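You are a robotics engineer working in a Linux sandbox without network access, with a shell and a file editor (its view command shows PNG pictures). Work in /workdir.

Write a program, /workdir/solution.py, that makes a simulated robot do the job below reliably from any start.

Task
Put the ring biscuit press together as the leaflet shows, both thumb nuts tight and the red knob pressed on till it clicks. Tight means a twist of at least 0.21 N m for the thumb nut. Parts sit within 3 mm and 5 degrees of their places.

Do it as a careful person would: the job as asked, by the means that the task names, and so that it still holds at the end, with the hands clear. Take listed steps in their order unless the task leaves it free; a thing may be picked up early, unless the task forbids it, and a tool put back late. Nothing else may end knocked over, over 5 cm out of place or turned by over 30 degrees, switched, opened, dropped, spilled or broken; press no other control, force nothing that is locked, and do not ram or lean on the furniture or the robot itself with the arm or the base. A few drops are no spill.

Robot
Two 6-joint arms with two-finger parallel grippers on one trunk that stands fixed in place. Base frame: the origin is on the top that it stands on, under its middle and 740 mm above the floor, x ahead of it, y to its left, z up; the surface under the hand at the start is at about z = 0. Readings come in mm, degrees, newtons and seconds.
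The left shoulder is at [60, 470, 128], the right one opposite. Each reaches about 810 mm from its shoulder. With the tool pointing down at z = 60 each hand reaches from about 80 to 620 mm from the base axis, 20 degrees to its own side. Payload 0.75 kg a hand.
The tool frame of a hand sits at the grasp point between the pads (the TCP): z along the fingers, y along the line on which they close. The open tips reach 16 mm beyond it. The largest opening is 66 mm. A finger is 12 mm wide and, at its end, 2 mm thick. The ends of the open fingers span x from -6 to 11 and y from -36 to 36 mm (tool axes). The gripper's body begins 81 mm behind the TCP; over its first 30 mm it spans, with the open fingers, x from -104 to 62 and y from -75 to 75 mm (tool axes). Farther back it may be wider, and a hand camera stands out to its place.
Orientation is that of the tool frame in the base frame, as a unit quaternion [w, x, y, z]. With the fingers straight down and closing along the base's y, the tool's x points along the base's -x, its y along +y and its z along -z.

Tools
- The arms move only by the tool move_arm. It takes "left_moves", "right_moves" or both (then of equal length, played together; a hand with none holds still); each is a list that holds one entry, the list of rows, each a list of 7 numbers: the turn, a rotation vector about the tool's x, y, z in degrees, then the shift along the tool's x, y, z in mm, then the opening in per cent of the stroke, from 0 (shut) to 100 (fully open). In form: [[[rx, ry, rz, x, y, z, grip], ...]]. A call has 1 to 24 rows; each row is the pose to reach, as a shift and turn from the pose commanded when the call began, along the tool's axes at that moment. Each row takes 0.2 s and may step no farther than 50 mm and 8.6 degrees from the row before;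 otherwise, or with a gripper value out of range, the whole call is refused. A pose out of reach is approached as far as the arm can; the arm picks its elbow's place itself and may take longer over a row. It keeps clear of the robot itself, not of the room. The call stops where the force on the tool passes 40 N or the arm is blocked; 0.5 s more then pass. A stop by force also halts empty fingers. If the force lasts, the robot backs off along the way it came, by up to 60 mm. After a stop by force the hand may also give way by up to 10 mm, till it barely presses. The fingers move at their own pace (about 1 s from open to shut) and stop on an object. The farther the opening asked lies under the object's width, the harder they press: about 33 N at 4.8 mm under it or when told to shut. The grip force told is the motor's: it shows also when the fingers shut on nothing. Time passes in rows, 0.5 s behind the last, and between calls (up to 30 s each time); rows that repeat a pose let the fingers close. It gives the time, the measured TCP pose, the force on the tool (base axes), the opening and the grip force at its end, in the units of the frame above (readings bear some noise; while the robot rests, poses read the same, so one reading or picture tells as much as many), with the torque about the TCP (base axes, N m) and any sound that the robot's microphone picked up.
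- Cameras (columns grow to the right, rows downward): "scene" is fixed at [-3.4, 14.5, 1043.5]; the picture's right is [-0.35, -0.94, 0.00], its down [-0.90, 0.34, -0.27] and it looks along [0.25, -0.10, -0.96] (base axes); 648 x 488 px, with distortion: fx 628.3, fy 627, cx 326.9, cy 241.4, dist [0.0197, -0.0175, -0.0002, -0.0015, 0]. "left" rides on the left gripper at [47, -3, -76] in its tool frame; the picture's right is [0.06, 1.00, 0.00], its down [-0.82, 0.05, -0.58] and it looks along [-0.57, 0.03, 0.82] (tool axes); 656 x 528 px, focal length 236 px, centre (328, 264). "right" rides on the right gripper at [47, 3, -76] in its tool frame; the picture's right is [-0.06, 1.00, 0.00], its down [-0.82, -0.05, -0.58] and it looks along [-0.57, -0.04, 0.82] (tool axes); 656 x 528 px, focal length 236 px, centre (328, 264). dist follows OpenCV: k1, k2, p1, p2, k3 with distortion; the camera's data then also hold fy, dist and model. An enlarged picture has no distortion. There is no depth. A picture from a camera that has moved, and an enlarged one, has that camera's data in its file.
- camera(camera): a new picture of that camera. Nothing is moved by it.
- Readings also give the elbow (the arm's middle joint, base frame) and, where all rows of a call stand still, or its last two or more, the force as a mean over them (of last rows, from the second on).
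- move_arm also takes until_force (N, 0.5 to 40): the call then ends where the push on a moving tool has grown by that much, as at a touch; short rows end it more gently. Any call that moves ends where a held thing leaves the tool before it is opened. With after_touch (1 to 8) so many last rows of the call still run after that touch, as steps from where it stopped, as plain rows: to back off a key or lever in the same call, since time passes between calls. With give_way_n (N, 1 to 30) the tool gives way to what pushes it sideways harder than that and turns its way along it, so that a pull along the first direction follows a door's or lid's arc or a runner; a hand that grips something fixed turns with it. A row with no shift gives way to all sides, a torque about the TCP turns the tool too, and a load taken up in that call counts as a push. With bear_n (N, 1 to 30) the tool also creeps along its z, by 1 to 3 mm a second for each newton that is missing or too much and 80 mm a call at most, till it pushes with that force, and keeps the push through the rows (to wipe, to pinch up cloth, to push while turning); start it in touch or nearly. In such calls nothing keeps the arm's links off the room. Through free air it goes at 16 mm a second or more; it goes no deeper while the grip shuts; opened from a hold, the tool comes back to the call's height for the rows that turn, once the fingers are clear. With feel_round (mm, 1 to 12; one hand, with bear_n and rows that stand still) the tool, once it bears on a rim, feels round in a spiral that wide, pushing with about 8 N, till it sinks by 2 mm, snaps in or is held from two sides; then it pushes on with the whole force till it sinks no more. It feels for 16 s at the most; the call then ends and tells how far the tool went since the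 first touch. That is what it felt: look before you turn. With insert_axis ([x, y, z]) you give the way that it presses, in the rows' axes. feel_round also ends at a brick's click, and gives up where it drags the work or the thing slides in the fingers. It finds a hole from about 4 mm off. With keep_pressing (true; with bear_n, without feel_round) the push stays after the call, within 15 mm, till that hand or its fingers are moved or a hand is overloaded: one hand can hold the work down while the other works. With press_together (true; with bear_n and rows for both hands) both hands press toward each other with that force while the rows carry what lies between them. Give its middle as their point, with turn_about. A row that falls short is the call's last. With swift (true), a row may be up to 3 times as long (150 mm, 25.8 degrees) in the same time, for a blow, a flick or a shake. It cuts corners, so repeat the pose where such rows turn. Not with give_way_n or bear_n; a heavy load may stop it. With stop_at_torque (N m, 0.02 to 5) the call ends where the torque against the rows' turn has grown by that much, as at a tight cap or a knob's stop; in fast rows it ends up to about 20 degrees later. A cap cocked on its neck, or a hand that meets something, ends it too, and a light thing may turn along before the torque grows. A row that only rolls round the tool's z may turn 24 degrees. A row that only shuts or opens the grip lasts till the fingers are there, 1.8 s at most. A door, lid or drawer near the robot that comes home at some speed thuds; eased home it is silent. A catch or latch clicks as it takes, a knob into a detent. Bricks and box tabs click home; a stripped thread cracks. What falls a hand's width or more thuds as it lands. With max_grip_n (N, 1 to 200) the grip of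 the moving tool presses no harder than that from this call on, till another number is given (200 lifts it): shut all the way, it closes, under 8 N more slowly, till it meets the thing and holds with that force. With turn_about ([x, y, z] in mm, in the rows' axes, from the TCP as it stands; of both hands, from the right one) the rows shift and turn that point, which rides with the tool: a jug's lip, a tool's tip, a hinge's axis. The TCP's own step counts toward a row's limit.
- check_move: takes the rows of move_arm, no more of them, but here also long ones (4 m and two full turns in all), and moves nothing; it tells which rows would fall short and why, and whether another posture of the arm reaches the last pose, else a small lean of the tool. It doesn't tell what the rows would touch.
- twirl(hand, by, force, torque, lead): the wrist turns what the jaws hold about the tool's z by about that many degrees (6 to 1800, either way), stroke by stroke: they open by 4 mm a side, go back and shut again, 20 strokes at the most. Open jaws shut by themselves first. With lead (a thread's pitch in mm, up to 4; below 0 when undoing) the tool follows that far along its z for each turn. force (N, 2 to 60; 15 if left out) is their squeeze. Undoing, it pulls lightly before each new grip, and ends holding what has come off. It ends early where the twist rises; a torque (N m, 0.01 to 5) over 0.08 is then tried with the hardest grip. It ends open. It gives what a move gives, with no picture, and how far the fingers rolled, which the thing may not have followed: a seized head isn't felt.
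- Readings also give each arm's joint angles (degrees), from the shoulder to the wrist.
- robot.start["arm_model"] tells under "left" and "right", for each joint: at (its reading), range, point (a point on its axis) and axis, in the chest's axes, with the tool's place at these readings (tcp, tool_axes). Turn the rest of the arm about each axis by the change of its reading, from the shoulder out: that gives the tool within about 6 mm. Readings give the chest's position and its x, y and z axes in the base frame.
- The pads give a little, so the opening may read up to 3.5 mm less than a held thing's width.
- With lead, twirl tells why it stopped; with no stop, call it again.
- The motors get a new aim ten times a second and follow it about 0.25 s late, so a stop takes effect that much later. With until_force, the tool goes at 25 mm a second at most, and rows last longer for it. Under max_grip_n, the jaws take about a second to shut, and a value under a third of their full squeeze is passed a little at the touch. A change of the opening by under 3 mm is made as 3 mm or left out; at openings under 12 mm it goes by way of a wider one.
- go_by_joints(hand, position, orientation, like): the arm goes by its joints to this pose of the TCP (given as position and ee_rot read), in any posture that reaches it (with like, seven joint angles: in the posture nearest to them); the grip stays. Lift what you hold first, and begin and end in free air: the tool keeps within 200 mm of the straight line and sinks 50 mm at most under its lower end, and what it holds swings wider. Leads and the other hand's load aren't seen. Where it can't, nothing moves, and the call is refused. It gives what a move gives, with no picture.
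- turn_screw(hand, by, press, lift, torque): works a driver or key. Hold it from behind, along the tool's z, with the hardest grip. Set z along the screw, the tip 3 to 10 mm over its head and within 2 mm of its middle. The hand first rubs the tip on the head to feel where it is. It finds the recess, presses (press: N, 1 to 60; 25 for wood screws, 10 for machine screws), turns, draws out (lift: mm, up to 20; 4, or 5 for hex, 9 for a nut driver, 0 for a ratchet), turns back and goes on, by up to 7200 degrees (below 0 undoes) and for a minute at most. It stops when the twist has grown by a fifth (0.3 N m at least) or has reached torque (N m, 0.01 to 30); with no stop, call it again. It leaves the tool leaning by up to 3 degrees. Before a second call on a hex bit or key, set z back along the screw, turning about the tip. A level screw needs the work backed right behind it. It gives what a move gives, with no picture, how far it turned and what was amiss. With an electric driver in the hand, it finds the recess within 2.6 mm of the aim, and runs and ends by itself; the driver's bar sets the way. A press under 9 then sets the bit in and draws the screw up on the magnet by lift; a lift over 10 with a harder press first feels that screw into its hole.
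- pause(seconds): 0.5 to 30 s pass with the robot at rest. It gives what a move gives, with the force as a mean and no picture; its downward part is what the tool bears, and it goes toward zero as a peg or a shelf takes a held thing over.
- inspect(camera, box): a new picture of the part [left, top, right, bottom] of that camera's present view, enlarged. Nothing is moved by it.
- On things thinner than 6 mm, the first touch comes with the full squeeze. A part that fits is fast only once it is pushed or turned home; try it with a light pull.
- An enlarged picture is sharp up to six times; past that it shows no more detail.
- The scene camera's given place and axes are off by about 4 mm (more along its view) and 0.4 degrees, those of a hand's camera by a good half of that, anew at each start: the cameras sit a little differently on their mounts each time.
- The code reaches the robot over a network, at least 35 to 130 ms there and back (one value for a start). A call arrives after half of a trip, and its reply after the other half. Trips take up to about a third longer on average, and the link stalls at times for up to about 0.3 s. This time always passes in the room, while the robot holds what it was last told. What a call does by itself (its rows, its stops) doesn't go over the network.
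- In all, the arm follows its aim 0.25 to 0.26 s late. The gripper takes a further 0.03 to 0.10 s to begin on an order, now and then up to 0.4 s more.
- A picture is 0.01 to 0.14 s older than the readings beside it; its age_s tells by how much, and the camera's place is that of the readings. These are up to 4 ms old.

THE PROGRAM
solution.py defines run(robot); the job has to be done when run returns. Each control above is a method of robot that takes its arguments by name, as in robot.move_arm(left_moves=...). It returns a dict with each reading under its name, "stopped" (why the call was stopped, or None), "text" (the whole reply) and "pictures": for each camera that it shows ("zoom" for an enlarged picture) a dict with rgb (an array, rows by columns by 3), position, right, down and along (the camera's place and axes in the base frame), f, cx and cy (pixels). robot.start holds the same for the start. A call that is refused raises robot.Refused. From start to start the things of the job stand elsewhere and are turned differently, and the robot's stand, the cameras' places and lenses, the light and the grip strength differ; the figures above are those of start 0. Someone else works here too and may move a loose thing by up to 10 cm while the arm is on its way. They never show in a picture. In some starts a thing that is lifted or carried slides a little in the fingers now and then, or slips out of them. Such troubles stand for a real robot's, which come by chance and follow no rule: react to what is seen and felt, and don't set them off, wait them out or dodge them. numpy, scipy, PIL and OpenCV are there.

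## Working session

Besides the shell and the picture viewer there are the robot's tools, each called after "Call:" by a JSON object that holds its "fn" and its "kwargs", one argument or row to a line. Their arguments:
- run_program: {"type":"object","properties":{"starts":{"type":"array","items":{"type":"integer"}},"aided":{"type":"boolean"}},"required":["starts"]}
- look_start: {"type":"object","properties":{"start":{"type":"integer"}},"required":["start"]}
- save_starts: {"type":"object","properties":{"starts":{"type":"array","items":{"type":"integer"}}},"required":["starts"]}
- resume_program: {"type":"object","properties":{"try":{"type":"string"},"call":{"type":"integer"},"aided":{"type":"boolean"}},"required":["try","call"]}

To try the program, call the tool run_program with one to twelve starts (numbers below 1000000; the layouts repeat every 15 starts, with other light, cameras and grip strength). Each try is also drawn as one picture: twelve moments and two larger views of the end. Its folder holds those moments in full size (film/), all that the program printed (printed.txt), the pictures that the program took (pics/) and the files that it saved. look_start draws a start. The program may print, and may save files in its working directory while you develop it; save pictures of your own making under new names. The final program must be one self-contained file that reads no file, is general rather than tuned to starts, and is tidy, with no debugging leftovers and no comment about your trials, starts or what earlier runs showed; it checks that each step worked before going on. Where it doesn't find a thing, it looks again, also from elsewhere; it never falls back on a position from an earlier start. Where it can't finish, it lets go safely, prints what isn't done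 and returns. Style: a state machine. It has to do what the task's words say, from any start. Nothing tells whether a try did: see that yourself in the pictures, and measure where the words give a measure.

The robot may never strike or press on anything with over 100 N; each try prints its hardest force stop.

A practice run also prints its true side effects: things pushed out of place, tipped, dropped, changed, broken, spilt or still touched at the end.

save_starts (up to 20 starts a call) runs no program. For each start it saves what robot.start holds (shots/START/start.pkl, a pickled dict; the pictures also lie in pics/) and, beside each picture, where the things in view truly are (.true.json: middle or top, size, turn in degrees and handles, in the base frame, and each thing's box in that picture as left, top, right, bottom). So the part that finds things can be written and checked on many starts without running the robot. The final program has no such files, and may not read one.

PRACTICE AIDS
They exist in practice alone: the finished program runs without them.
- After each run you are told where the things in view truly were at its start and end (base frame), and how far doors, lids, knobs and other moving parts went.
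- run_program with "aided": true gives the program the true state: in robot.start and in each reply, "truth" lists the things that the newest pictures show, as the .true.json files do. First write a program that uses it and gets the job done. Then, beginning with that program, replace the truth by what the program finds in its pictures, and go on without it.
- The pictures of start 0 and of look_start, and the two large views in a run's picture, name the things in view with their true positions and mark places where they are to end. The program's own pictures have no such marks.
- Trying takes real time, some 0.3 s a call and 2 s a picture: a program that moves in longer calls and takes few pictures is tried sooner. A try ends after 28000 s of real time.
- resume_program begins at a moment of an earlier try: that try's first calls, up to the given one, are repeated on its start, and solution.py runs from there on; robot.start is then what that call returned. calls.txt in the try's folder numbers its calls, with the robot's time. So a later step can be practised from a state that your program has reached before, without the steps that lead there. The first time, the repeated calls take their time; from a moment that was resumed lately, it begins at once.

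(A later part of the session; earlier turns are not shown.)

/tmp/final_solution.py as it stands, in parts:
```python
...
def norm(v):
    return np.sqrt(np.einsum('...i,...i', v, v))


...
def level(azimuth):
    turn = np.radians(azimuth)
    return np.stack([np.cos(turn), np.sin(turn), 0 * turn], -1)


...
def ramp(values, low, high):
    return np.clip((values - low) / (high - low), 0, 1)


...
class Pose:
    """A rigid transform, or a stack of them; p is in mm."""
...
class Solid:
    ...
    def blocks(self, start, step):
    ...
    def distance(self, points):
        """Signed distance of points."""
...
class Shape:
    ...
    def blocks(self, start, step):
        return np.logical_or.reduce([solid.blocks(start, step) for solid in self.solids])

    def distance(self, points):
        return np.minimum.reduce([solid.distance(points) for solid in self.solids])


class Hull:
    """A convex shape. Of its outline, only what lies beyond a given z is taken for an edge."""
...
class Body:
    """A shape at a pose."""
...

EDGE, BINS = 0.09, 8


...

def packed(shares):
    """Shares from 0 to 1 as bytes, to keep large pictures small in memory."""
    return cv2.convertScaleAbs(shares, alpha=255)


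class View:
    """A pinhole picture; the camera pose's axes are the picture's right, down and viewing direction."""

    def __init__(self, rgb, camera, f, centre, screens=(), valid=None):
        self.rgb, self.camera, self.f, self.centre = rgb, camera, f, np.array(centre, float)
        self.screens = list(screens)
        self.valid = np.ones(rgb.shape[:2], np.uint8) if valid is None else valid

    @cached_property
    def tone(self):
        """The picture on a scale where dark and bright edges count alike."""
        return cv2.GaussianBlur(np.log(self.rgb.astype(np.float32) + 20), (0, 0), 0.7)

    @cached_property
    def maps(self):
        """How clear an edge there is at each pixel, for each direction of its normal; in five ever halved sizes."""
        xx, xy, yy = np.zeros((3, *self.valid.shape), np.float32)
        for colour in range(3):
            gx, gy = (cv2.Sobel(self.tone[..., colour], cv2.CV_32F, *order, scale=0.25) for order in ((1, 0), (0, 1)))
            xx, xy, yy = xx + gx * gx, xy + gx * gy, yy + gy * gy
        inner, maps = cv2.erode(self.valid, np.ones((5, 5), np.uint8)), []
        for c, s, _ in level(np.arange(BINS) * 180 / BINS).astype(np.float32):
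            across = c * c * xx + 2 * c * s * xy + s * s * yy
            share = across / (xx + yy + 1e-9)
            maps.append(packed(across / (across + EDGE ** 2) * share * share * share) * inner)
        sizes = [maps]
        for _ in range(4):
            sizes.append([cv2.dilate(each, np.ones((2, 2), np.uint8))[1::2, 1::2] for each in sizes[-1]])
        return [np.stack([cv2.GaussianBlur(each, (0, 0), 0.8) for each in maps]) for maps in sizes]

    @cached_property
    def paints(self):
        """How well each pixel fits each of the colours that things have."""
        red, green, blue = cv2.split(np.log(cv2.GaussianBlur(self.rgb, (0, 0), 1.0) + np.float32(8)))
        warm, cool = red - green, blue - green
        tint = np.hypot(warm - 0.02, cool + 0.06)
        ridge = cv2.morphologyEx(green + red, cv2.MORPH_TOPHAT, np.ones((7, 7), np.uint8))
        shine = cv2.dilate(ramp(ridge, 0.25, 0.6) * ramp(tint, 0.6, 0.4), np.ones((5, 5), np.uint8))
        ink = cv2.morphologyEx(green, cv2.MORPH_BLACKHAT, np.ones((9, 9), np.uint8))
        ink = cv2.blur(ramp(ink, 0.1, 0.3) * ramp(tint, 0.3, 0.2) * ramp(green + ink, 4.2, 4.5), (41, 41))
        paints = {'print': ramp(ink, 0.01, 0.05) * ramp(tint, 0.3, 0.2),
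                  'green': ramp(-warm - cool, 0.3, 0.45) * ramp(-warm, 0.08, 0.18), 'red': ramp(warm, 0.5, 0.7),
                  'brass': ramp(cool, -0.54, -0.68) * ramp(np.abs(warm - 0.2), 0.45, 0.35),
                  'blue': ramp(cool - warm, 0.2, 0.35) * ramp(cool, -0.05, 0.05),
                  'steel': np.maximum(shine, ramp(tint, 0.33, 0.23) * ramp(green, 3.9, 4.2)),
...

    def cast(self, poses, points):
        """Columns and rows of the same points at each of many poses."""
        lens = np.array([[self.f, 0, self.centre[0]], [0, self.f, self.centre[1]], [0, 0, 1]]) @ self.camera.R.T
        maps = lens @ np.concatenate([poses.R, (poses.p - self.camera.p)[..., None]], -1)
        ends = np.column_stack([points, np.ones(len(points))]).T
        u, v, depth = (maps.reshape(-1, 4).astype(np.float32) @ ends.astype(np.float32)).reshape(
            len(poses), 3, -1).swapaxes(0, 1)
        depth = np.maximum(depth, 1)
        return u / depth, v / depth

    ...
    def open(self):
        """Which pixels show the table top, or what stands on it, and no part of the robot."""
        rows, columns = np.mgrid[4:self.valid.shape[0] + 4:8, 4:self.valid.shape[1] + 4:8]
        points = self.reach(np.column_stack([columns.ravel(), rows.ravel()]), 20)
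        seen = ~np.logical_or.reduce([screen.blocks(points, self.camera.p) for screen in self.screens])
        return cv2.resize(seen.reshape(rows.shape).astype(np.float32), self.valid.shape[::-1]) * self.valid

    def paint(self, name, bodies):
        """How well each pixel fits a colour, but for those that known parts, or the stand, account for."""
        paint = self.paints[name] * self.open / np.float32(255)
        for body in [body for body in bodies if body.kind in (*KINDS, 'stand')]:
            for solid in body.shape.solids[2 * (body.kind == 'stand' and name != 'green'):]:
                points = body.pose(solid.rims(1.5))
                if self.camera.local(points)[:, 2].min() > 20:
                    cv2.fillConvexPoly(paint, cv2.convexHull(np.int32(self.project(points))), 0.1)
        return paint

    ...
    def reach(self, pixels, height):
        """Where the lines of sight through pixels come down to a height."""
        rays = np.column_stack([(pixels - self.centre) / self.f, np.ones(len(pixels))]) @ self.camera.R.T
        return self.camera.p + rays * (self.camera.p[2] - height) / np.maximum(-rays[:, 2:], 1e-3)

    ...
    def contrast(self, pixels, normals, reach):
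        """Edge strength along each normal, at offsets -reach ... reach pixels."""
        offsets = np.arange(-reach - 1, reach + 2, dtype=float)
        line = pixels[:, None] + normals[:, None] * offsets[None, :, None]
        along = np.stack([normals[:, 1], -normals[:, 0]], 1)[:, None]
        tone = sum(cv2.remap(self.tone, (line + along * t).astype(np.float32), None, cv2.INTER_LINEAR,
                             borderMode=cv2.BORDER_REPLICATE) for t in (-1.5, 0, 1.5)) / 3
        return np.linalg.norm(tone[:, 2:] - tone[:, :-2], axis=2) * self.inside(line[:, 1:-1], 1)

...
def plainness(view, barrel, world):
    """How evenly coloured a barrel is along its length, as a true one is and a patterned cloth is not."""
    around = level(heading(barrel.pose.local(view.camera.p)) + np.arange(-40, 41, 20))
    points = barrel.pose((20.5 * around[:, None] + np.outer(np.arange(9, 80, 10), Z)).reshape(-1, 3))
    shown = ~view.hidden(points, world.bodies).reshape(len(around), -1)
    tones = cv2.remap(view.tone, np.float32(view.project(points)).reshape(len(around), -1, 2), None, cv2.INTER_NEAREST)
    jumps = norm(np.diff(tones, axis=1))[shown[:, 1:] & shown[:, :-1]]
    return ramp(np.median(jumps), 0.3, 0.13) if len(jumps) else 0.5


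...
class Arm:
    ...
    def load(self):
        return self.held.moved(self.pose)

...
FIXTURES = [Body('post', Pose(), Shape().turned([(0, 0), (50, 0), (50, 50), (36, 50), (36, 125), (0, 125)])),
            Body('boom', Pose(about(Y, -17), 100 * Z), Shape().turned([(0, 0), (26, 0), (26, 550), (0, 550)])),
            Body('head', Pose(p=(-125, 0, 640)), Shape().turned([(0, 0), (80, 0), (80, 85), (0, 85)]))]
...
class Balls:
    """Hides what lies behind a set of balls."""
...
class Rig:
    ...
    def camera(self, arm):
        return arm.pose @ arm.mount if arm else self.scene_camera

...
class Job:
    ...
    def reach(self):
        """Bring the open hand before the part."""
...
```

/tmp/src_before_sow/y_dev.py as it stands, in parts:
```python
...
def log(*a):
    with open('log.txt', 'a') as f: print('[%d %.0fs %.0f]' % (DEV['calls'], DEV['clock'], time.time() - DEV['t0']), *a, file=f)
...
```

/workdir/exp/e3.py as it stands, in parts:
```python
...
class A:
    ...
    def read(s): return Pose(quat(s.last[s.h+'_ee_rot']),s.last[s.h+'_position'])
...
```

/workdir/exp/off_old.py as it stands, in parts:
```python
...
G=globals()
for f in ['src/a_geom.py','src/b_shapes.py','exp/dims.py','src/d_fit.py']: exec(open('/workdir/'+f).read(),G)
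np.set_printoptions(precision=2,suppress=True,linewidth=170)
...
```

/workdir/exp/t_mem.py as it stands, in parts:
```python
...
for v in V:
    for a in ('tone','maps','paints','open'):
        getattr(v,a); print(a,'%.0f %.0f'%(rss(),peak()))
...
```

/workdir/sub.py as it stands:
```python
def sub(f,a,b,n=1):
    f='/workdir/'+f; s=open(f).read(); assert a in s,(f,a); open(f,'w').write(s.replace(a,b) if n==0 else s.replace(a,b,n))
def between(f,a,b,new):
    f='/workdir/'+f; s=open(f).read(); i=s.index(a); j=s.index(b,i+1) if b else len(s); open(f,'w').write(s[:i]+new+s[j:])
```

```bash
cd /workdir; export OMP_NUM_THREADS=1 OPENBLAS_NUM_THREADS=1; python3 - <<'E'
from sub import *
f='src/d_fit.py'
sub(f,"EDGE, BINS = 0.09, 8\n","EDGE, BINS, TONE_STEP = 0.09, 8, 0.001\n")
between(f,"    @cached_property\n    def tone","    def cast(",'''    @cached_property
    def tone(self):
        """The picture on a scale where dark and bright edges count alike, in steps of TONE_STEP."""
        scale = np.int16(np.log(np.arange(256) + 20) / TONE_STEP + 0.5)
        return cv2.GaussianBlur(cv2.LUT(self.rgb, scale), (0, 0), 0.7)

    @cached_property
    def maps(self):
        """How clear an edge there is at each pixel, for each direction of its normal; in five ever halved sizes."""
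        maps, sizes = in_bands(edge_maps, self.tone, 1) * cv2.erode(self.valid, np.ones((5, 5), np.uint8)), []
        for _ in range(5):
            halved = np.stack([cv2.dilate(each, np.ones((2, 2), np.uint8))[1::2, 1::2] for each in maps])
            for each in maps:
                cv2.GaussianBlur(each, (0, 0), 0.8, each)
            sizes, maps = sizes + [maps], halved
        return sizes

    @cached_property
    def paints(self):
        """How well each pixel fits each colour; not at all where it shows a part of the robot."""
        rows, columns = np.mgrid[4:self.valid.shape[0] + 4:8, 4:self.valid.shape[1] + 4:8]
        points = self.reach(np.column_stack([columns.ravel(), rows.ravel()]), 20)
        seen = ~np.logical_or.reduce([screen.blocks(points, self.camera.p) for screen in self.screens])
        seen = cv2.resize(packed(seen.reshape(rows.shape) * 1.0), self.valid.shape[::-1]) * self.valid
        glare = max(np.log(np.median(self.rgb[::2, ::2, 1]) + 8) - 4.7, 0)
        maps = in_bands(partial(colour_maps, glare=float(glare)), self.rgb, 32)
        return {name: cv2.multiply(each, seen, each, 1 / 255) for name, each in zip(COLOURS, maps)}

''')
between(f,"    @cached_property\n    def open","    def paint(",'')
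sub(f,"self.paints[name] * self.open / np.float32(255)","self.paints[name] / np.float32(255)")
sub(f,"for t in (-1.5, 0, 1.5)) / 3","for t in (-1.5, 0, 1.5)) * (TONE_STEP / 3)")
sub(f,"TONE_STEP = 0.09, 8, 0.001\n","TONE_STEP = 0.09, 8, 0.001\nCOLOURS = ('print', 'green', 'red', 'brass', 'blue', 'steel', 'white', 'black')\n")
between(f,"def packed(","class View",'''def packed(shares):
    """Shares from 0 to 1 as bytes."""
    return cv2.convertScaleAbs(shares, alpha=255)


def in_bands(maps_of, image, margin, height=200):
    """Maps of a picture, worked out band by band to spare memory; margin rows beside a band bear on it."""
    maps = None
    for top in range(0, len(image), height):
        above = min(top, margin)
        band = np.stack(maps_of(image[top - above:top + height + margin]))
        maps = np.empty((len(band), *image.shape[:2]), np.uint8) if maps is None else maps
        maps[:, top:top + height] = band[:, above:above + height]
    return maps


def edge_maps(tone):
    """How clear an edge there is at each pixel, for each bin of its normal's direction."""
    slopes = [cv2.split(cv2.Sobel(tone, cv2.CV_32F, *order, scale=TONE_STEP / 4)) for order in ((1, 0), (0, 1))]
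    xx, xy, yy = (sum(a * b for a, b in zip(slopes[i], slopes[j])) for i, j in ((0, 0), (0, 1), (1, 1)))
    maps = []
    for c, s, _ in level(np.arange(BINS) * 180 / BINS).astype(np.float32):
        across = c * c * xx + 2 * c * s * xy + s * s * yy
        share = across / (xx + yy + 1e-9)
        maps.append(packed(across / (across + EDGE ** 2) * share * share * share))
    return maps


def colour_maps(rgb, glare):
    """How well each pixel fits each of the COLOURS. In a bright picture, black may be lighter by the glare."""
    red, green, blue = cv2.split(np.log(cv2.GaussianBlur(rgb, (0, 0), 1.0) + np.float32(8)))
    warm, cool = red - green, blue - green
    tint = np.hypot(warm - 0.02, cool + 0.06)
    ridge = cv2.morphologyEx(green + red, cv2.MORPH_TOPHAT, np.ones((7, 7), np.uint8))
    shine = cv2.dilate(ramp(ridge, 0.25, 0.6) * ramp(tint, 0.6, 0.4), np.ones((5, 5), np.uint8))
    ink = cv2.morphologyEx(green, cv2.MORPH_BLACKHAT, np.ones((9, 9), np.uint8))
    ink = cv2.blur(ramp(ink, 0.1, 0.3) * ramp(tint, 0.3, 0.2) * ramp(green + ink, 4.2, 4.5), (41, 41))
    paints = {'print': ramp(ink, 0.01, 0.05) * ramp(tint, 0.3, 0.2),
              'green': ramp(-warm - cool, 0.3, 0.45) * ramp(-warm, 0.08, 0.18), 'red': ramp(warm, 0.5, 0.7),
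              'brass': ramp(cool, -0.54, -0.68) * ramp(np.abs(warm - 0.2), 0.45, 0.35),
              'blue': ramp(cool - warm, 0.2, 0.35) * ramp(cool, -0.05, 0.05),
              'steel': np.maximum(shine, ramp(tint, 0.33, 0.23) * ramp(green, 3.9, 4.2)),
              'white': ramp(tint, 0.24, 0.14) * ramp(green, 4.15, 4.45),
              'black': ramp(tint, 0.35, 0.22) * ramp(green - glare, 4.4, 4.1)}
    return [packed(paints[name]) for name in COLOURS]


''')
sub('src/d_search.py',"jumps = norm(np.diff(tones, axis=1))","jumps = norm(np.diff(tones * TONE_STEP, axis=1))")
E
./build.sh; sed -i "s/('tone','maps','paints','open')/('tone','maps','paints')/" exp/t_mem.py
cat > /tmp/cmp.py <<'E'
import glob,pickle,numpy as np,cv2,time
def L(p):
    G={'__name__':'s'}; exec(open(p).read(),G); return G
A,B=L('/tmp/final_solution.py'),L('/workdir/solution.py')
def unbare(d,G):
    globals().update({k:v for k,v in G.items() if k in 'Body Pose Hull Balls View FIXTURES'.split()})
    rgb=cv2.imdecode(d['jpg'],cv2.IMREAD_COLOR); valid=cv2.imdecode(d['valid'],0)
    S=[Body('finger',Pose(s[0],s[1]),Hull(s[2],beyond=-10)) if len(s)==3 else Balls(*s) for s in d['screens']]
    return View(rgb,Pose(d['R'],d['p']),d['f'],d['c'],S+[b for b in FIXTURES if b.distance(d['p'])>60],valid)
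for run in ('024_start68','024_start61','025_start72'):
  for f in sorted(glob.glob('/workdir/runs/%s/stock_*.pkl'%run))[:2]:
    d=pickle.load(open(f,'rb')); a,b=unbare(d,A),unbare(d,B)
    ts=[]
    for v in (a,b):
        t=time.process_time(); v.maps; v.paint('red',[]); ts.append(round(time.process_time()-t,2))
    print(ts,'tone',np.abs(a.tone-b.tone*.001).max().round(4),'maps',[(int(np.abs(x.astype(int)-y).max()),round(float(np.abs(x.astype(int)-y).mean()),3)) for x,y in zip(a.maps,b.maps)])
    print('  ',{n:round(float(np.abs(a.paint(n,[])-b.paint(n,[])).max()),3) for n in B['COLOURS']})
E
python3 /tmp/cmp.py; python3 exp/t_mem.py 024_start68; cat /tmp/mem_old.txt | tail -16
```

```text
[1.56, 0.81] tone 0.001 maps [(2, 0.096), (2, 0.133), (2, 0.168), (2, 0.183), (1, 0.176)]
   {'print': 0.004, 'green': 0.0, 'red': 0.0, 'brass': 0.002, 'blue': 0.0, 'steel': 0.004, 'white': 0.004, 'black': 0.004}
[0.46, 0.34] tone 0.001 maps [(2, 0.106), (2, 0.148), (2, 0.18), (2, 0.19), (1, 0.183)]
   {'print': 0.004, 'green': 0.003, 'red': 0.001, 'brass': 0.002, 'blue': 0.0, 'steel': 0.004, 'white': 0.004, 'black': 0.004}
[0.74, 0.67] tone 0.001 maps [(2, 0.087), (2, 0.118), (2, 0.151), (2, 0.169), (1, 0.169)]
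   {'print': 0.003, 'green': 0.0, 'red': 0.003, 'brass': 0.001, 'blue': 0.003, 'steel': 0.004, 'white': 0.004, 'black': 0.004}
[0.49, 0.44] tone 0.001 maps [(2, 0.117), (2, 0.164), (2, 0.192), (1, 0.194), (1, 0.178)]
   {'print': 0.004, 'green': 0.004, 'red': 0.0, 'brass': 0.002, 'blue': 0.004, 'steel': 0.004, 'white': 0.004, 'black': 0.003}
[0.86, 0.79] tone 0.001 maps [(2, 0.102), (2, 0.144), (2, 0.178), (2, 0.191), (1, 0.184)]
   {'print': 0.005, 'green': 0.004, 'red': 0.003, 'brass': 0.003, 'blue': 0.004, 'steel': 0.004, 'white': 0.004, 'black': 0.004}
[0.42, 0.42] tone 0.001 maps [(2, 0.111), (2, 0.156), (2, 0.189), (2, 0.194), (2, 0.179)]
   {'print': 0.004, 'green': 0.003, 'red': 0.0, 'brass': 0.003, 'blue': 0.003, 'steel': 0.003, 'white': 0.005, 'black': 0.004}
imported 89 89
[(1444, 1915, 3), (1045, 1298, 3), (1045, 1298, 3)] 113 113
tone 130 145
maps 179 193
paints 230 248
tone 230 248
maps 230 248
paints 253 253
tone 253 253
maps 258 258
paints 292 292
stand 271 310 1s
leaflet [638.1  53.6 133.5] 12.76 298 310 6s
board [ 369.4 -237.2    0.8] 10.48 300 310 3s
board [364.9 277.6   5.6] 9.94 300 310 3s
knob [ 444.6 -221.9   23.9] 2.84 301 310 4s
cup [ 304.7 -242.9   19.7] 8.53 301 310 7s
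yoke [253.3 371.8  12.4] 11.87 301 310 5s
bridge [247.9 261.7  11.2] 7.68 301 310 6s
dish [ 307.  -164.8   17.2] 6.45 301 310 7s
plunger [ 572.8 -291.3   11.1] 4.68 303 312 6s
sleeve [440.  350.8  50.3] 6.19 303 312 4s
sleeve [439.3 290.4  50.3] 6.16 303 312 4s
die [ 304.  -313.5   25.2] 2.93 303 312 5s
nut [258.9 183.4  16.9] 5.08 303 312 7s
nut [484.1 194.1  10.6] 3.28 303 312 6s
barrel [ 414.3 -151.6   52. ] 6.36 303 312 4s
stand 396 419 2s
leaflet [638.1  53.6 133.5] 12.78 396 419 5s
board [ 369.4 -237.2    0.9] 10.52 396 419 4s
board [364.9 277.6   5.6] 9.94 396 419 3s
knob [ 444.5 -221.9   24. ] 2.84 397 419 5s
cup [ 304.7 -242.8   19.6] 8.54 397 419 7s
yoke [253.3 372.2  13.3] 10.99 397 419 4s
bridge [247.9 261.7  11.2] 8.11 397 419 5s
dish [ 306.9 -164.7   17.5] 6.66 397 419 4s
plunger [ 572.7 -291.2   11.5] 4.92 397 419 5s
sleeve [440.  350.8  50.3] 6.09 397 419 3s
sleeve [439.3 290.4  50.3] 5.05 397 419 4s
die [ 303.9 -313.5   25. ] 3.44 397 419 5s
nut [259.9 180.4  16.3] 5.3 397 419 8s
nut [484.  194.1  11. ] 3.5 397 419 7s
barrel [ 414.3 -151.6   51.9] 6.4 397 419 5s
```

```bash
cd /workdir; (nohup exp/monitor.sh > /tmp/monitor.log 2>&1 &); sleep 20; cat /tmp/monitor.log
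```

```text
23:26:16 avail 3641 | 443:21M/1129s 
23:26:31 avail 3640 | 443:21M/1129s 
```

Call:
{"fn": "run_program", "kwargs": {
  "starts": [88,89,90,93,94,95,96,97,98,99,100,101]
}}

```text
start 88: the program ran to its end; ended at 860 s after 485 calls; force stops 0; side effects: none; picture: runs/030_start88/film.png
truly, at the start (base frame, mm): press stand middle [358.0, 72.0, 100.0], turned 162.0 degrees; catch dish middle [153.0, -101.0, 9.0], turned 39.0 degrees; wide yoke middle [239.0, 416.0, 13.0], turned -81.0 degrees; die cup middle [247.0, -190.0, 20.0], turned -90.0 degrees; ring die middle [240.0, -315.0, 15.0], turned 45.0 degrees; dough barrel middle [465.0, -71.0, 42.0], turned -149.0 degrees; plunger middle [408.0, -180.0, 72.0], turned -108.0 degrees; spacer sleeve middle [379.0, 394.0, 51.0], turned -91.0 degrees; spacer sleeve middle [378.0, 334.0, 51.0], turned -91.0 degrees; narrow bridge middle [322.0, 308.0, 14.0], turned -87.0 degrees; thumb nut middle [233.0, 223.0, 16.0], turned 51.0 degrees; thumb nut middle [406.0, 280.0, 16.0], turned 46.0 degrees; palm knob middle [411.0, -284.0, 24.0], turned 70.0 degrees; draining board middle [307.0, -180.0, 8.0], turned -90.0 degrees; peg board middle [303.0, 321.0, 14.0], turned -91.0 degrees; press leaflet middle [578.0, 71.0, 133.0], turned -90.0 degrees
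truly, at the end (base frame, mm): press stand middle [359.0, 73.0, 100.0], turned 162.0 degrees; catch dish middle [359.0, 73.0, 28.0], turned 90.0 degrees; wide yoke middle [359.0, 74.0, 80.0], turned 162.0 degrees; die cup middle [360.0, 73.0, 83.0], turned -3.0 degrees; dough barrel middle [360.0, 73.0, 124.0], turned -83.0 degrees; plunger middle [359.0, 73.0, 169.0], turned -65.0 degrees; spacer sleeve middle [300.0, 92.0, 127.0], turned -139.0 degrees; spacer sleeve middle [418.0, 54.0, 127.0], turned 167.0 degrees; narrow bridge middle [359.0, 74.0, 176.0], turned -18.0 degrees; thumb nut middle [300.0, 92.0, 190.0], turned 5.0 degrees; thumb nut middle [418.0, 55.0, 190.0], turned 53.0 degrees; palm knob middle [359.0, 72.0, 237.0], turned 137.0 degrees; tea towel middle [320.0, -477.0, 22.0], its own corners [[342.0, -392.0, 1.0], [265.0, -500.0, 1.0], [273.0, -562.0, 15.0], [410.0, -421.0, 1.0]], 23% lying open; peg board middle [303.0, 321.0, 14.0], turned -91.0 degrees; draining board middle [307.0, -180.0, 8.0], turned -90.0 degrees
A nut is tight: the twist was read as 0.31 N m.
A nut is tight: the twist was read as 0.36 N m.
The press is put together.

start 89: the program ran to its end; ended at 881 s after 466 calls; force stops 0; side effects: none; picture: runs/030_start89/film.png
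truly, at the start (base frame, mm): press stand middle [307.0, 20.0, 100.0], turned -90.0 degrees; catch dish middle [247.0, -160.0, 17.0], turned -90.0 degrees; wide yoke middle [224.0, 318.0, 13.0], turned 93.0 degrees; die cup middle [247.0, -240.0, 20.0], turned -90.0 degrees; ring die middle [244.0, -367.0, 15.0], turned -158.0 degrees; dough barrel middle [361.0, -123.0, 52.0], turned -44.0 degrees; plunger middle [408.0, -326.0, 72.0], turned 51.0 degrees; spacer sleeve middle [372.0, 327.0, 51.0], turned -95.0 degrees; spacer sleeve middle [368.0, 267.0, 51.0], turned -95.0 degrees; narrow bridge middle [303.0, 272.0, 14.0], turned -95.0 degrees; thumb nut middle [378.0, 206.0, 16.0], turned 103.0 degrees; thumb nut middle [430.0, 152.0, 8.0], turned 141.0 degrees; palm knob middle [456.0, -230.0, 21.0], turned 37.0 degrees; press leaflet middle [577.0, 20.0, 133.0], turned -90.0 degrees; draining board middle [307.0, -230.0, 8.0], turned -90.0 degrees; tea towel middle [320.0, -527.0, 22.0], its own corners [[342.0, -442.0, 1.0], [265.0, -550.0, 1.0], [273.0, -612.0, 15.0], [410.0, -471.0, 1.0]], 23% lying open
truly, at the end (base frame, mm): press stand middle [307.0, 20.0, 100.0], turned -90.0 degrees; catch dish middle [307.0, 20.0, 28.0], turned -58.0 degrees; wide yoke middle [307.0, 20.0, 80.0], turned -90.0 degrees; die cup middle [307.0, 20.0, 83.0], turned -87.0 degrees; dough barrel middle [307.0, 20.0, 124.0], turned -37.0 degrees; plunger middle [306.0, 21.0, 169.0], turned 67.0 degrees; spacer sleeve middle [306.0, -43.0, 127.0], turned -55.0 degrees; spacer sleeve middle [307.0, 82.0, 127.0], turned -122.0 degrees; narrow bridge middle [306.0, 20.0, 176.0], turned -90.0 degrees; thumb nut middle [307.0, 82.0, 190.0], turned 83.0 degrees; thumb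 nut middle [306.0, -42.0, 190.0], turned -27.0 degrees; palm knob middle [306.0, 21.0, 237.0], turned -70.0 degrees; tea towel middle [320.0, -527.0, 22.0], its own corners [[342.0, -442.0, 1.0], [265.0, -550.0, 1.0], [273.0, -612.0, 15.0], [410.0, -471.0, 1.0]], 23% lying open; peg board middle [292.0, 258.0, 14.0], turned -95.0 degrees; draining board middle [307.0, -230.0, 8.0], turned -90.0 degrees
A nut is tight: the twist was read as 0.34 N m.
A nut is tight: the twist was read as 0.40 N m.
The press is put together.

start 90: the program ran to its end; ended at 1149 s after 609 calls; force stops 1, the hardest at 40 N; side effects: none; picture: runs/030_start90/film.png
truly, at the start (base frame, mm): press stand middle [353.0, -17.0, 100.0], turned -3.0 degrees; catch dish middle [232.0, -221.0, 17.0], turned -88.0 degrees; wide yoke middle [213.0, 261.0, 13.0], turned -80.0 degrees; die cup middle [235.0, -301.0, 20.0], turned -88.0 degrees; ring die middle [238.0, -371.0, 23.0], turned -88.0 degrees; dough barrel middle [403.0, -260.0, 52.0], turned 73.0 degrees; plunger middle [371.0, -97.0, 23.0], turned -6.0 degrees; spacer sleeve middle [364.0, 267.0, 51.0], turned -89.0 degrees; spacer sleeve middle [365.0, 207.0, 51.0], turned -89.0 degrees; narrow bridge middle [300.0, 206.0, 14.0], turned -89.0 degrees; thumb nut middle [431.0, 219.0, 8.0], turned -6.0 degrees; thumb nut middle [395.0, 108.0, 16.0], turned 163.0 degrees; palm knob middle [391.0, -370.0, 24.0], turned -174.0 degrees; draining board middle [295.0, -288.0, 8.0], turned -88.0 degrees; press leaflet middle [577.0, -30.0, 133.0], turned -90.0 degrees; peg board middle [290.0, 191.0, 14.0], turned -89.0 degrees
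truly, at the end (base frame, mm): press stand middle [354.0, -17.0, 100.0], turned -3.0 degrees; catch dish middle [354.0, -17.0, 28.0], turned 71.0 degrees; wide yoke middle [353.0, -17.0, 80.0], turned 177.0 degrees; die cup middle [353.0, -17.0, 83.0], turned 28.0 degrees; dough barrel middle [353.0, -16.0, 124.0], turned 47.0 degrees; plunger middle [353.0, -17.0, 169.0], turned -73.0 degrees; spacer sleeve middle [291.0, -14.0, 127.0], turned -104.0 degrees; spacer sleeve middle [415.0, -20.0, 127.0], turned -98.0 degrees; narrow bridge middle [353.0, -17.0, 176.0], turned -3.0 degrees; thumb nut middle [292.0, -14.0, 190.0], turned -97.0 degrees; thumb nut middle [415.0, -20.0, 190.0], turned 131.0 degrees; palm knob middle [353.0, -17.0, 237.0], turned -118.0 degrees; tea towel middle [320.0, -577.0, 22.0], its own corners [[342.0, -492.0, 1.0], [265.0, -600.0, 1.0], [273.0, -662.0, 15.0], [410.0, -521.0, 1.0]], 23% lying open; draining board middle [295.0, -288.0, 8.0], turned -88.0 degrees; peg board middle [291.0, 189.0, 14.0], turned -89.0 degrees
Trouble at the plunger: the fingers did not close on the plunger
A nut is tight: the twist was read as 0.33 N m.
A nut is tight: the twist was read as 0.32 N m.
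The press is put together.

start 93: the program ran to its end; ended at 1047 s after 736 calls; force stops 0; side effects: none; picture: runs/030_start93/film.png
truly, at the start (base frame, mm): press stand middle [312.0, 37.0, 100.0], turned 177.0 degrees; catch dish middle [197.0, -160.0, 17.0], turned -90.0 degrees; wide yoke middle [136.0, 306.0, 13.0], turned 28.0 degrees; die cup middle [197.0, -240.0, 20.0], turned -90.0 degrees; ring die middle [197.0, -310.0, 23.0], turned -90.0 degrees; dough barrel middle [420.0, -242.0, 20.0], turned 92.0 degrees; plunger middle [307.0, -174.0, 72.0], turned 71.0 degrees; spacer sleeve middle [324.0, 331.0, 51.0], turned -97.0 degrees; spacer sleeve middle [317.0, 271.0, 51.0], turned -97.0 degrees; narrow bridge middle [252.0, 279.0, 14.0], turned -97.0 degrees; thumb nut middle [386.0, 201.0, 8.0], turned -22.0 degrees; thumb nut middle [361.0, 265.0, 9.0], turned -31.0 degrees; palm knob middle [391.0, -172.0, 19.0], turned -177.0 degrees; draining board middle [257.0, -230.0, 8.0], turned -90.0 degrees; press leaflet middle [532.0, 29.0, 133.0], turned -90.0 degrees; peg board middle [240.0, 266.0, 14.0], turned -97.0 degrees
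truly, at the end (base frame, mm): press stand middle [312.0, 37.0, 100.0], turned 177.0 degrees; catch dish middle [312.0, 38.0, 28.0], turned -4.0 degrees; wide yoke middle [136.0, 306.0, 13.0], turned 28.0 degrees; die cup middle [197.0, -240.0, 20.0], turned -90.0 degrees; ring die middle [197.0, -310.0, 23.0], turned -90.0 degrees; dough barrel middle [420.0, -242.0, 20.0], turned 92.0 degrees; plunger middle [307.0, -174.0, 72.0], turned 71.0 degrees; spacer sleeve middle [324.0, 331.0, 51.0], turned -97.0 degrees; spacer sleeve middle [317.0, 271.0, 51.0], turned -97.0 degrees; narrow bridge middle [479.0, 368.0, 6.0], turned 44.0 degrees; thumb nut middle [386.0, 201.0, 8.0], turned -22.0 degrees; thumb nut middle [361.0, 265.0, 9.0], turned -31.0 degrees; palm knob middle [391.0, -172.0, 19.0], turned -177.0 degrees; tea towel middle [270.0, -527.0, 22.0], its own corners [[292.0, -442.0, 1.0], [215.0, -550.0, 1.0], [223.0, -612.0, 15.0], [360.0, -471.0, 1.0]], 23% lying open; peg board middle [240.0, 266.0, 14.0], turned -97.0 degrees; draining board middle [257.0, -230.0, 8.0], turned -90.0 degrees
Trouble at the yoke: no way to take it
Trouble at the yoke: no way to take it
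Trouble at the yoke: no way to take it
Trouble at the yoke: no way to take it
Trouble at the yoke: it is not found, or not to be had
Trouble at the yoke: it is not found, or not to be had
Trouble at the yoke: it is not found, or not to be had
Not done: yoke, cup, die, barrel, plunger, sleeve, sleeve, bridge, nut, nut, knob.

start 94: the program ran to its end; ended at 971 s after 512 calls; force stops 0; side effects: none; picture: runs/030_start94/film.png
truly, at the start (base frame, mm): press stand middle [257.0, -30.0, 100.0], turned -90.0 degrees; catch dish middle [193.0, -214.0, 17.0], turned -93.0 degrees; wide yoke middle [152.0, 243.0, 13.0], turned -55.0 degrees; die cup middle [188.0, -294.0, 20.0], turned -93.0 degrees; ring die middle [184.0, -363.0, 23.0], turned -93.0 degrees; dough barrel middle [279.0, -470.0, 21.0], turned 174.0 degrees; plunger middle [350.0, -282.0, 72.0], turned 137.0 degrees; spacer sleeve middle [328.0, 329.0, 51.0], turned -88.0 degrees; spacer sleeve middle [331.0, 269.0, 51.0], turned -88.0 degrees; narrow bridge middle [266.0, 266.0, 14.0], turned -88.0 degrees; thumb nut middle [375.0, 244.0, 12.0], turned 167.0 degrees; thumb nut middle [305.0, 133.0, 11.0], turned 147.0 degrees; palm knob middle [370.0, -373.0, 19.0], turned 39.0 degrees; press leaflet middle [528.0, 6.0, 133.0], turned -90.0 degrees; tea towel middle [270.0, -578.0, 20.0], its own corners [[292.0, -493.0, 1.0], [215.0, -600.0, 1.0], [223.0, -662.0, 15.0], [360.0, -521.0, 1.0]], 23% lying open; draining board middle [249.0, -287.0, 8.0], turned -93.0 degrees
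truly, at the end (base frame, mm): press stand middle [257.0, -30.0, 100.0], turned -90.0 degrees; catch dish middle [258.0, -29.0, 28.0], turned -74.0 degrees; wide yoke middle [258.0, -29.0, 80.0], turned 90.0 degrees; die cup middle [258.0, -29.0, 83.0], turned -54.0 degrees; dough barrel middle [258.0, -29.0, 124.0], turned 56.0 degrees; plunger middle [258.0, -29.0, 169.0], turned 154.0 degrees; spacer sleeve middle [258.0, 32.0, 127.0], turned -95.0 degrees; spacer sleeve middle [257.0, -92.0, 127.0], turned -150.0 degrees; narrow bridge middle [258.0, -30.0, 176.0], turned -90.0 degrees; thumb nut middle [258.0, 32.0, 190.0], turned -2.0 degrees; thumb nut middle [257.0, -92.0, 190.0], turned -128.0 degrees; palm knob middle [258.0, -29.0, 237.0], turned 101.0 degrees; draining board middle [249.0, -287.0, 8.0], turned -93.0 degrees; tea towel middle [270.0, -578.0, 21.0], its own corners [[292.0, -493.0, 1.0], [215.0, -600.0, 1.0], [223.0, -662.0, 15.0], [360.0, -521.0, 1.0]], 23% lying open; peg board middle [256.0, 251.0, 14.0], turned -87.0 degrees
A nut is tight: the twist was read as 0.40 N m.
A nut is tight: the twist was read as 0.44 N m.
The press is put together.

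start 95: the program ran to its end; ended at 940 s after 510 calls; force stops 0; side effects: none; picture: runs/030_start95/film.png
truly, at the start (base frame, mm): press stand middle [307.0, 62.0, 100.0], turned -89.0 degrees; catch dish middle [153.0, -106.0, 9.0], turned 97.0 degrees; wide yoke middle [285.0, 370.0, 13.0], turned 53.0 degrees; die cup middle [247.0, -190.0, 20.0], turned -90.0 degrees; ring die middle [247.0, -260.0, 23.0], turned -90.0 degrees; dough barrel middle [324.0, -109.0, 52.0], turned 140.0 degrees; plunger middle [310.0, -203.0, 72.0], turned 23.0 degrees; spacer sleeve middle [391.0, 387.0, 51.0], turned -101.0 degrees; spacer sleeve middle [379.0, 329.0, 51.0], turned -101.0 degrees; narrow bridge middle [247.0, 238.0, 14.0], turned 172.0 degrees; thumb nut middle [375.0, 278.0, 16.0], turned 79.0 degrees; thumb nut middle [353.0, 227.0, 16.0], turned 79.0 degrees; palm knob middle [457.0, -177.0, 21.0], turned -97.0 degrees; draining board middle [307.0, -180.0, 8.0], turned -90.0 degrees; press leaflet middle [581.0, 89.0, 133.0], turned -89.0 degrees; peg board middle [303.0, 328.0, 14.0], turned -101.0 degrees
truly, at the end (base frame, mm): press stand middle [307.0, 62.0, 100.0], turned -90.0 degrees; catch dish middle [307.0, 62.0, 28.0], turned 57.0 degrees; wide yoke middle [307.0, 62.0, 80.0], turned -89.0 degrees; die cup middle [308.0, 62.0, 83.0], turned -71.0 degrees; dough barrel middle [308.0, 61.0, 124.0], turned 158.0 degrees; plunger middle [307.0, 61.0, 169.0], turned 0.0 degrees; spacer sleeve middle [306.0, 124.0, 127.0], turned -148.0 degrees; spacer sleeve middle [307.0, 0.0, 127.0], turned -119.0 degrees; narrow bridge middle [307.0, 62.0, 176.0], turned 90.0 degrees; thumb nut middle [306.0, 124.0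, 190.0], turned 6.0 degrees; thumb nut middle [307.0, 0.0, 190.0], turned 21.0 degrees; palm knob middle [307.0, 61.0, 237.0], turned 5.0 degrees; tea towel middle [320.0, -477.0, 22.0], its own corners [[342.0, -392.0, 1.0], [265.0, -500.0, 1.0], [273.0, -562.0, 15.0], [410.0, -421.0, 1.0]], 23% lying open; peg board middle [303.0, 328.0, 14.0], turned -101.0 degrees; draining board middle [307.0, -180.0, 8.0], turned -90.0 degrees
Trouble at the dish: the dish is not where it seemed to be
A nut is tight: the twist was read as 0.43 N m.
A nut is tight: the twist was read as 0.41 N m.
The press is put together.

start 96: the program ran to its end; ended at 941 s after 488 calls; force stops 0; side effects: none; picture: runs/030_start96/film.png
truly, at the start (base frame, mm): press stand middle [307.0, 70.0, 100.0], turned -90.0 degrees; catch dish middle [247.0, -110.0, 17.0], turned -90.0 degrees; wide yoke middle [199.0, 231.0, 12.0], turned 164.0 degrees; die cup middle [247.0, -190.0, 20.0], turned -90.0 degrees; ring die middle [233.0, -316.0, 15.0], turned 4.0 degrees; dough barrel middle [398.0, -101.0, 52.0], turned -63.0 degrees; plunger middle [410.0, -193.0, 72.0], turned -171.0 degrees; spacer sleeve middle [382.0, 395.0, 51.0], turned -90.0 degrees; spacer sleeve middle [382.0, 335.0, 51.0], turned -90.0 degrees; narrow bridge middle [267.0, 444.0, 13.0], turned 70.0 degrees; thumb nut middle [245.0, 335.0, 16.0], turned 81.0 degrees; thumb nut middle [375.0, 230.0, 16.0], turned 90.0 degrees; palm knob middle [337.0, -180.0, 24.0], turned 90.0 degrees; draining board middle [307.0, -180.0, 8.0], turned -90.0 degrees; press leaflet middle [576.0, 47.0, 133.0], turned -89.0 degrees; peg board middle [307.0, 320.0, 14.0], turned -90.0 degrees
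truly, at the end (base frame, mm): press stand middle [307.0, 70.0, 100.0], turned -90.0 degrees; catch dish middle [308.0, 71.0, 28.0], turned -62.0 degrees; wide yoke middle [307.0, 70.0, 80.0], turned 90.0 degrees; die cup middle [308.0, 70.0, 83.0], turned 152.0 degrees; dough barrel middle [308.0, 70.0, 124.0], turned -10.0 degrees; plunger middle [308.0, 70.0, 169.0], turned -161.0 degrees; spacer sleeve middle [307.0, 132.0, 127.0], turned -123.0 degrees; spacer sleeve middle [307.0, 8.0, 127.0], turned -97.0 degrees; narrow bridge middle [308.0, 70.0, 176.0], turned -90.0 degrees; thumb nut middle [307.0, 132.0, 190.0], turned 83.0 degrees; thumb nut middle [307.0, 8.0, 190.0], turned -12.0 degrees; palm knob middle [307.0, 70.0, 237.0], turned 81.0 degrees; tea towel middle [320.0, -477.0, 22.0], its own corners [[342.0, -392.0, 1.0], [265.0, -500.0, 1.0], [273.0, -562.0, 15.0], [410.0, -421.0, 1.0]], 23% lying open; peg board middle [307.0, 320.0, 14.0], turned -90.0 degrees; draining board middle [307.0, -180.0, 8.0], turned -90.0 degrees
Trouble at the die: the die is not where it seemed to be
A nut is tight: the twist was read as 0.40 N m.
A nut is tight: the twist was read as 0.36 N m.
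The press is put together.

start 97: the program ran to its end; ended at 929 s after 482 calls; force stops 0; side effects: none; picture: runs/030_start97/film.png
truly, at the start (base frame, mm): press stand middle [313.0, 26.0, 100.0], turned -89.0 degrees; catch dish middle [247.0, -160.0, 17.0], turned -90.0 degrees; wide yoke middle [207.0, 344.0, 13.0], turned -60.0 degrees; die cup middle [247.0, -240.0, 20.0], turned -90.0 degrees; ring die middle [112.0, -151.0, 15.0], turned -178.0 degrees; dough barrel middle [408.0, -226.0, 52.0], turned -72.0 degrees; plunger middle [272.0, -338.0, 72.0], turned -147.0 degrees; spacer sleeve middle [387.0, 348.0, 51.0], turned -91.0 degrees; spacer sleeve middle [386.0, 288.0, 51.0], turned -91.0 degrees; narrow bridge middle [305.0, 283.0, 14.0], turned -92.0 degrees; thumb nut middle [221.0, 177.0, 16.0], turned 132.0 degrees; thumb nut middle [301.0, 173.0, 16.0], turned -21.0 degrees; palm knob middle [325.0, -193.0, 24.0], turned 64.0 degrees; draining board middle [307.0, -230.0, 8.0], turned -90.0 degrees; press leaflet middle [581.0, 15.0, 133.0], turned -90.0 degrees; peg board middle [310.0, 275.0, 14.0], turned -91.0 degrees
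truly, at the end (base frame, mm): press stand middle [314.0, 26.0, 100.0], turned -89.0 degrees; catch dish middle [314.0, 27.0, 28.0], turned -62.0 degrees; wide yoke middle [314.0, 26.0, 80.0], turned 91.0 degrees; die cup middle [314.0, 27.0, 83.0], turned -85.0 degrees; dough barrel middle [314.0, 26.0, 124.0], turned -15.0 degrees; plunger middle [314.0, 26.0, 169.0], turned -151.0 degrees; spacer sleeve middle [314.0, -36.0, 127.0], turned -56.0 degrees; spacer sleeve middle [313.0, 88.0, 127.0], turned -125.0 degrees; narrow bridge middle [314.0, 26.0, 176.0], turned -89.0 degrees; thumb nut middle [315.0, -36.0, 190.0], turned 150.0 degrees; thumb nut middle [313.0, 88.0, 190.0], turned 127.0 degrees; palm knob middle [314.0, 26.0, 237.0], turned 102.0 degrees; tea towel middle [320.0, -527.0, 22.0], its own corners [[342.0, -442.0, 1.0], [265.0, -550.0, 1.0], [273.0, -612.0, 15.0], [410.0, -471.0, 1.0]], 23% lying open; peg board middle [310.0, 274.0, 14.0], turned -91.0 degrees; draining board middle [307.0, -230.0, 8.0], turned -90.0 degrees
A nut is tight: the twist was read as 0.47 N m.
A nut is tight: the twist was read as 0.45 N m.
The press is put together.

start 98: the program ran to its end; ended at 1056 s after 575 calls; force stops 0; side effects: none; picture: runs/030_start98/film.png
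truly, at the start (base frame, mm): press stand middle [394.0, 24.0, 100.0], turned -85.0 degrees; catch dish middle [297.0, -160.0, 17.0], turned -90.0 degrees; wide yoke middle [242.0, 372.0, 12.0], turned 144.0 degrees; die cup middle [297.0, -240.0, 20.0], turned -90.0 degrees; ring die middle [297.0, -310.0, 23.0], turned -90.0 degrees; dough barrel middle [404.0, -147.0, 52.0], turned 4.0 degrees; plunger middle [560.0, -286.0, 12.0], turned -89.0 degrees; spacer sleeve middle [430.0, 352.0, 51.0], turned -91.0 degrees; spacer sleeve middle [429.0, 292.0, 51.0], turned -91.0 degrees; narrow bridge middle [237.0, 264.0, 13.0], turned 8.0 degrees; thumb nut middle [249.0, 184.0, 16.0], turned 60.0 degrees; thumb nut middle [474.0, 197.0, 11.0], turned -49.0 degrees; palm knob middle [436.0, -218.0, 24.0], turned -30.0 degrees; draining board middle [357.0, -230.0, 8.0], turned -90.0 degrees; press leaflet middle [628.0, 59.0, 133.0], turned -90.0 degrees; peg board middle [354.0, 278.0, 14.0], turned -91.0 degrees
truly, at the end (base frame, mm): press stand middle [394.0, 24.0, 100.0], turned -85.0 degrees; catch dish middle [394.0, 25.0, 28.0], turned -41.0 degrees; wide yoke middle [394.0, 24.0, 80.0], turned -85.0 degrees; die cup middle [394.0, 25.0, 83.0], turned 173.0 degrees; dough barrel middle [394.0, 26.0, 124.0], turned 3.0 degrees; plunger middle [394.0, 25.0, 169.0], turned -112.0 degrees; spacer sleeve middle [399.0, -37.0, 127.0], turned -169.0 degrees; spacer sleeve middle [389.0, 86.0, 127.0], turned -107.0 degrees; narrow bridge middle [393.0, 25.0, 176.0], turned -85.0 degrees; thumb nut middle [399.0, -37.0, 190.0], turned 155.0 degrees; thumb nut middle [389.0, 86.0, 190.0], turned 110.0 degrees; palm knob middle [394.0, 25.0, 237.0], turned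 -30.0 degrees; tea towel middle [370.0, -527.0, 22.0], its own corners [[392.0, -442.0, 1.0], [315.0, -550.0, 1.0], [323.0, -612.0, 15.0], [460.0, -471.0, 1.0]], 23% lying open; peg board middle [352.0, 276.0, 14.0], turned -92.0 degrees; draining board middle [357.0, -230.0, 8.0], turned -90.0 degrees
Trouble at the barrel: the barrel did not come up
A nut is tight: the twist was read as 0.43 N m.
Trouble at the nut: the left arm: stopped in row 6 (left hand): the held thing left the tool; the commanded pose is now the measured one
A nut is tight: the twist was read as 0.37 N m.
The press is put together.

start 99: the program ran to its end; ended at 1044 s after 725 calls; force stops 0; side effects: none; picture: runs/030_start99/film.png
truly, at the start (base frame, mm): press stand middle [395.0, 12.0, 100.0], turned -109.0 degrees; catch dish middle [290.0, -166.0, 17.0], turned -88.0 degrees; wide yoke middle [252.0, 346.0, 13.0], turned 44.0 degrees; die cup middle [293.0, -245.0, 20.0], turned -88.0 degrees; ring die middle [296.0, -315.0, 23.0], turned -88.0 degrees; dough barrel middle [509.0, -221.0, 20.0], turned 77.0 degrees; plunger middle [362.0, -171.0, 72.0], turned 177.0 degrees; spacer sleeve middle [432.0, 345.0, 51.0], turned -90.0 degrees; spacer sleeve middle [432.0, 285.0, 51.0], turned -90.0 degrees; narrow bridge middle [367.0, 285.0, 14.0], turned -90.0 degrees; thumb nut middle [342.0, 162.0, 16.0], turned 126.0 degrees; thumb nut middle [475.0, 223.0, 12.0], turned 173.0 degrees; palm knob middle [363.0, -312.0, 24.0], turned 9.0 degrees; draining board middle [352.0, -233.0, 8.0], turned -88.0 degrees; peg board middle [357.0, 270.0, 14.0], turned -90.0 degrees; press leaflet middle [631.0, 22.0, 133.0], turned -89.0 degrees
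truly, at the end (base frame, mm): press stand middle [395.0, 12.0, 100.0], turned -109.0 degrees; catch dish middle [395.0, 12.0, 28.0], turned -65.0 degrees; wide yoke middle [252.0, 346.0, 13.0], turned 44.0 degrees; die cup middle [293.0, -245.0, 20.0], turned -88.0 degrees; ring die middle [296.0, -315.0, 23.0], turned -88.0 degrees; dough barrel middle [509.0, -221.0, 20.0], turned 77.0 degrees; plunger middle [362.0, -171.0, 72.0], turned 177.0 degrees; spacer sleeve middle [432.0, 345.0, 51.0], turned -90.0 degrees; spacer sleeve middle [432.0, 285.0, 51.0], turned -90.0 degrees; narrow bridge middle [132.0, 178.0, 6.0], turned -75.0 degrees; thumb nut middle [342.0, 162.0, 16.0], turned 126.0 degrees; thumb nut middle [475.0, 223.0, 12.0], turned 173.0 degrees; palm knob middle [363.0, -312.0, 24.0], turned 9.0 degrees; tea towel middle [370.0, -527.0, 22.0], its own corners [[392.0, -442.0, 1.0], [315.0, -550.0, 1.0], [323.0, -612.0, 15.0], [460.0, -471.0, 1.0]], 23% lying open; peg board middle [357.0, 270.0, 14.0], turned -90.0 degrees; draining board middle [352.0, -233.0, 8.0], turned -88.0 degrees
Trouble at the yoke: no way to take it
Trouble at the yoke: no way to take it
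Trouble at the yoke: no way to take it
Trouble at the yoke: it is not found, or not to be had
Trouble at the yoke: it is not found, or not to be had
Trouble at the yoke: it is not found, or not to be had
Trouble at the yoke: it is not found, or not to be had
Not done: yoke, cup, die, barrel, plunger, sleeve, sleeve, bridge, nut, nut, knob.

start 100: the program ran to its end; ended at 1136 s after 594 calls; force stops 0; side effects: none; picture: runs/030_start100/film.png
truly, at the start (base frame, mm): press stand middle [317.0, 51.0, 100.0], turned -91.0 degrees; catch dish middle [243.0, -109.0, 17.0], turned -91.0 degrees; wide yoke middle [213.0, 355.0, 13.0], turned -93.0 degrees; die cup middle [241.0, -189.0, 20.0], turned -91.0 degrees; ring die middle [238.0, -298.0, 21.0], turned 179.0 degrees; dough barrel middle [323.0, -131.0, 52.0], turned 139.0 degrees; plunger middle [507.0, -201.0, 12.0], turned 80.0 degrees; spacer sleeve middle [359.0, 406.0, 51.0], turned -93.0 degrees; spacer sleeve middle [355.0, 346.0, 51.0], turned -93.0 degrees; narrow bridge middle [290.0, 350.0, 14.0], turned -93.0 degrees; thumb nut middle [271.0, 238.0, 16.0], turned -41.0 degrees; thumb nut middle [398.0, 226.0, 14.0], turned -91.0 degrees; palm knob middle [429.0, -63.0, 16.0], turned -25.0 degrees; draining board middle [301.0, -181.0, 8.0], turned -91.0 degrees; press leaflet middle [579.0, 84.0, 133.0], turned -89.0 degrees; peg board middle [280.0, 336.0, 14.0], turned -93.0 degrees
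truly, at the end (base frame, mm): press stand middle [317.0, 50.0, 100.0], turned -91.0 degrees; catch dish middle [317.0, 51.0, 28.0], turned -59.0 degrees; wide yoke middle [318.0, 51.0, 80.0], turned 89.0 degrees; die cup middle [318.0, 51.0, 83.0], turned -125.0 degrees; dough barrel middle [318.0, 50.0, 124.0], turned 131.0 degrees; plunger middle [317.0, 50.0, 169.0], turned 108.0 degrees; spacer sleeve middle [315.0, -12.0, 127.0], turned -87.0 degrees; spacer sleeve middle [319.0, 112.0, 127.0], turned -130.0 degrees; narrow bridge middle [317.0, 50.0, 176.0], turned -91.0 degrees; thumb nut middle [318.0, 112.0, 190.0], turned 172.0 degrees; thumb nut middle [316.0, -12.0, 190.0], turned -163.0 degrees; palm knob middle [318.0, 50.0, 237.0], turned -39.0 degrees; tea towel middle [320.0, -477.0, 22.0], its own corners [[342.0, -392.0, 1.0], [265.0, -500.0, 1.0], [273.0, -562.0, 15.0], [410.0, -421.0, 1.0]], 23% lying open; peg board middle [280.0, 335.0, 14.0], turned -94.0 degrees; draining board middle [301.0, -181.0, 8.0], turned -91.0 degrees
Trouble at the cup: the right arm: stopped in row 17 (right hand): the held thing left the tool; the commanded pose is now the measured one
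Trouble at the nut: the nut did not come up
A nut is tight: the twist was read as 0.36 N m.
A nut is tight: the twist was read as 0.37 N m.
The press is put together.

start 101: the program ran to its end; ended at 902 s after 476 calls; force stops 0; side effects: none; picture: runs/030_start101/film.png
truly, at the start (base frame, mm): press stand middle [261.0, 42.0, 100.0], turned -85.0 degrees; catch dish middle [197.0, -160.0, 17.0], turned -90.0 degrees; wide yoke middle [159.0, 249.0, 13.0], turned -124.0 degrees; die cup middle [197.0, -240.0, 20.0], turned -90.0 degrees; ring die middle [184.0, -351.0, 20.0], turned -49.0 degrees; dough barrel middle [354.0, -197.0, 52.0], turned 10.0 degrees; plunger middle [315.0, -136.0, 72.0], turned 20.0 degrees; spacer sleeve middle [332.0, 345.0, 51.0], turned -90.0 degrees; spacer sleeve middle [332.0, 285.0, 51.0], turned -90.0 degrees; narrow bridge middle [269.0, 386.0, 13.0], turned -91.0 degrees; thumb nut middle [376.0, 191.0, 11.0], turned 104.0 degrees; thumb nut middle [378.0, 361.0, 9.0], turned -130.0 degrees; palm knob middle [267.0, -321.0, 24.0], turned 124.0 degrees; draining board middle [257.0, -230.0, 8.0], turned -90.0 degrees; press leaflet middle [527.0, 20.0, 133.0], turned -90.0 degrees; peg board middle [257.0, 270.0, 14.0], turned -90.0 degrees
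truly, at the end (base frame, mm): press stand middle [261.0, 42.0, 100.0], turned -85.0 degrees; catch dish middle [262.0, 41.0, 28.0], turned -72.0 degrees; wide yoke middle [261.0, 42.0, 80.0], turned -85.0 degrees; die cup middle [261.0, 43.0, 83.0], turned -84.0 degrees; dough barrel middle [261.0, 43.0, 124.0], turned 27.0 degrees; plunger middle [262.0, 43.0, 169.0], turned 27.0 degrees; spacer sleeve middle [265.0, -20.0, 127.0], turned -58.0 degrees; spacer sleeve middle [256.0, 104.0, 127.0], turned -100.0 degrees; narrow bridge middle [261.0, 42.0, 176.0], turned -85.0 degrees; thumb nut middle [256.0, 104.0, 190.0], turned 55.0 degrees; thumb nut middle [266.0, -20.0, 190.0], turned 136.0 degrees; palm knob middle [262.0, 43.0, 237.0], turned 120.0 degrees; tea towel middle [270.0, -527.0, 22.0], its own corners [[292.0, -442.0, 1.0], [215.0, -550.0, 1.0], [223.0, -612.0, 15.0], [360.0, -471.0, 1.0]], 23% lying open; peg board middle [257.0, 270.0, 14.0], turned -90.0 degrees; draining board middle [257.0, -230.0, 8.0], turned -90.0 degrees
A nut is tight: the twist was read as 0.40 N m.
A nut is tight: the twist was read as 0.42 N m.
The press is put together.
```

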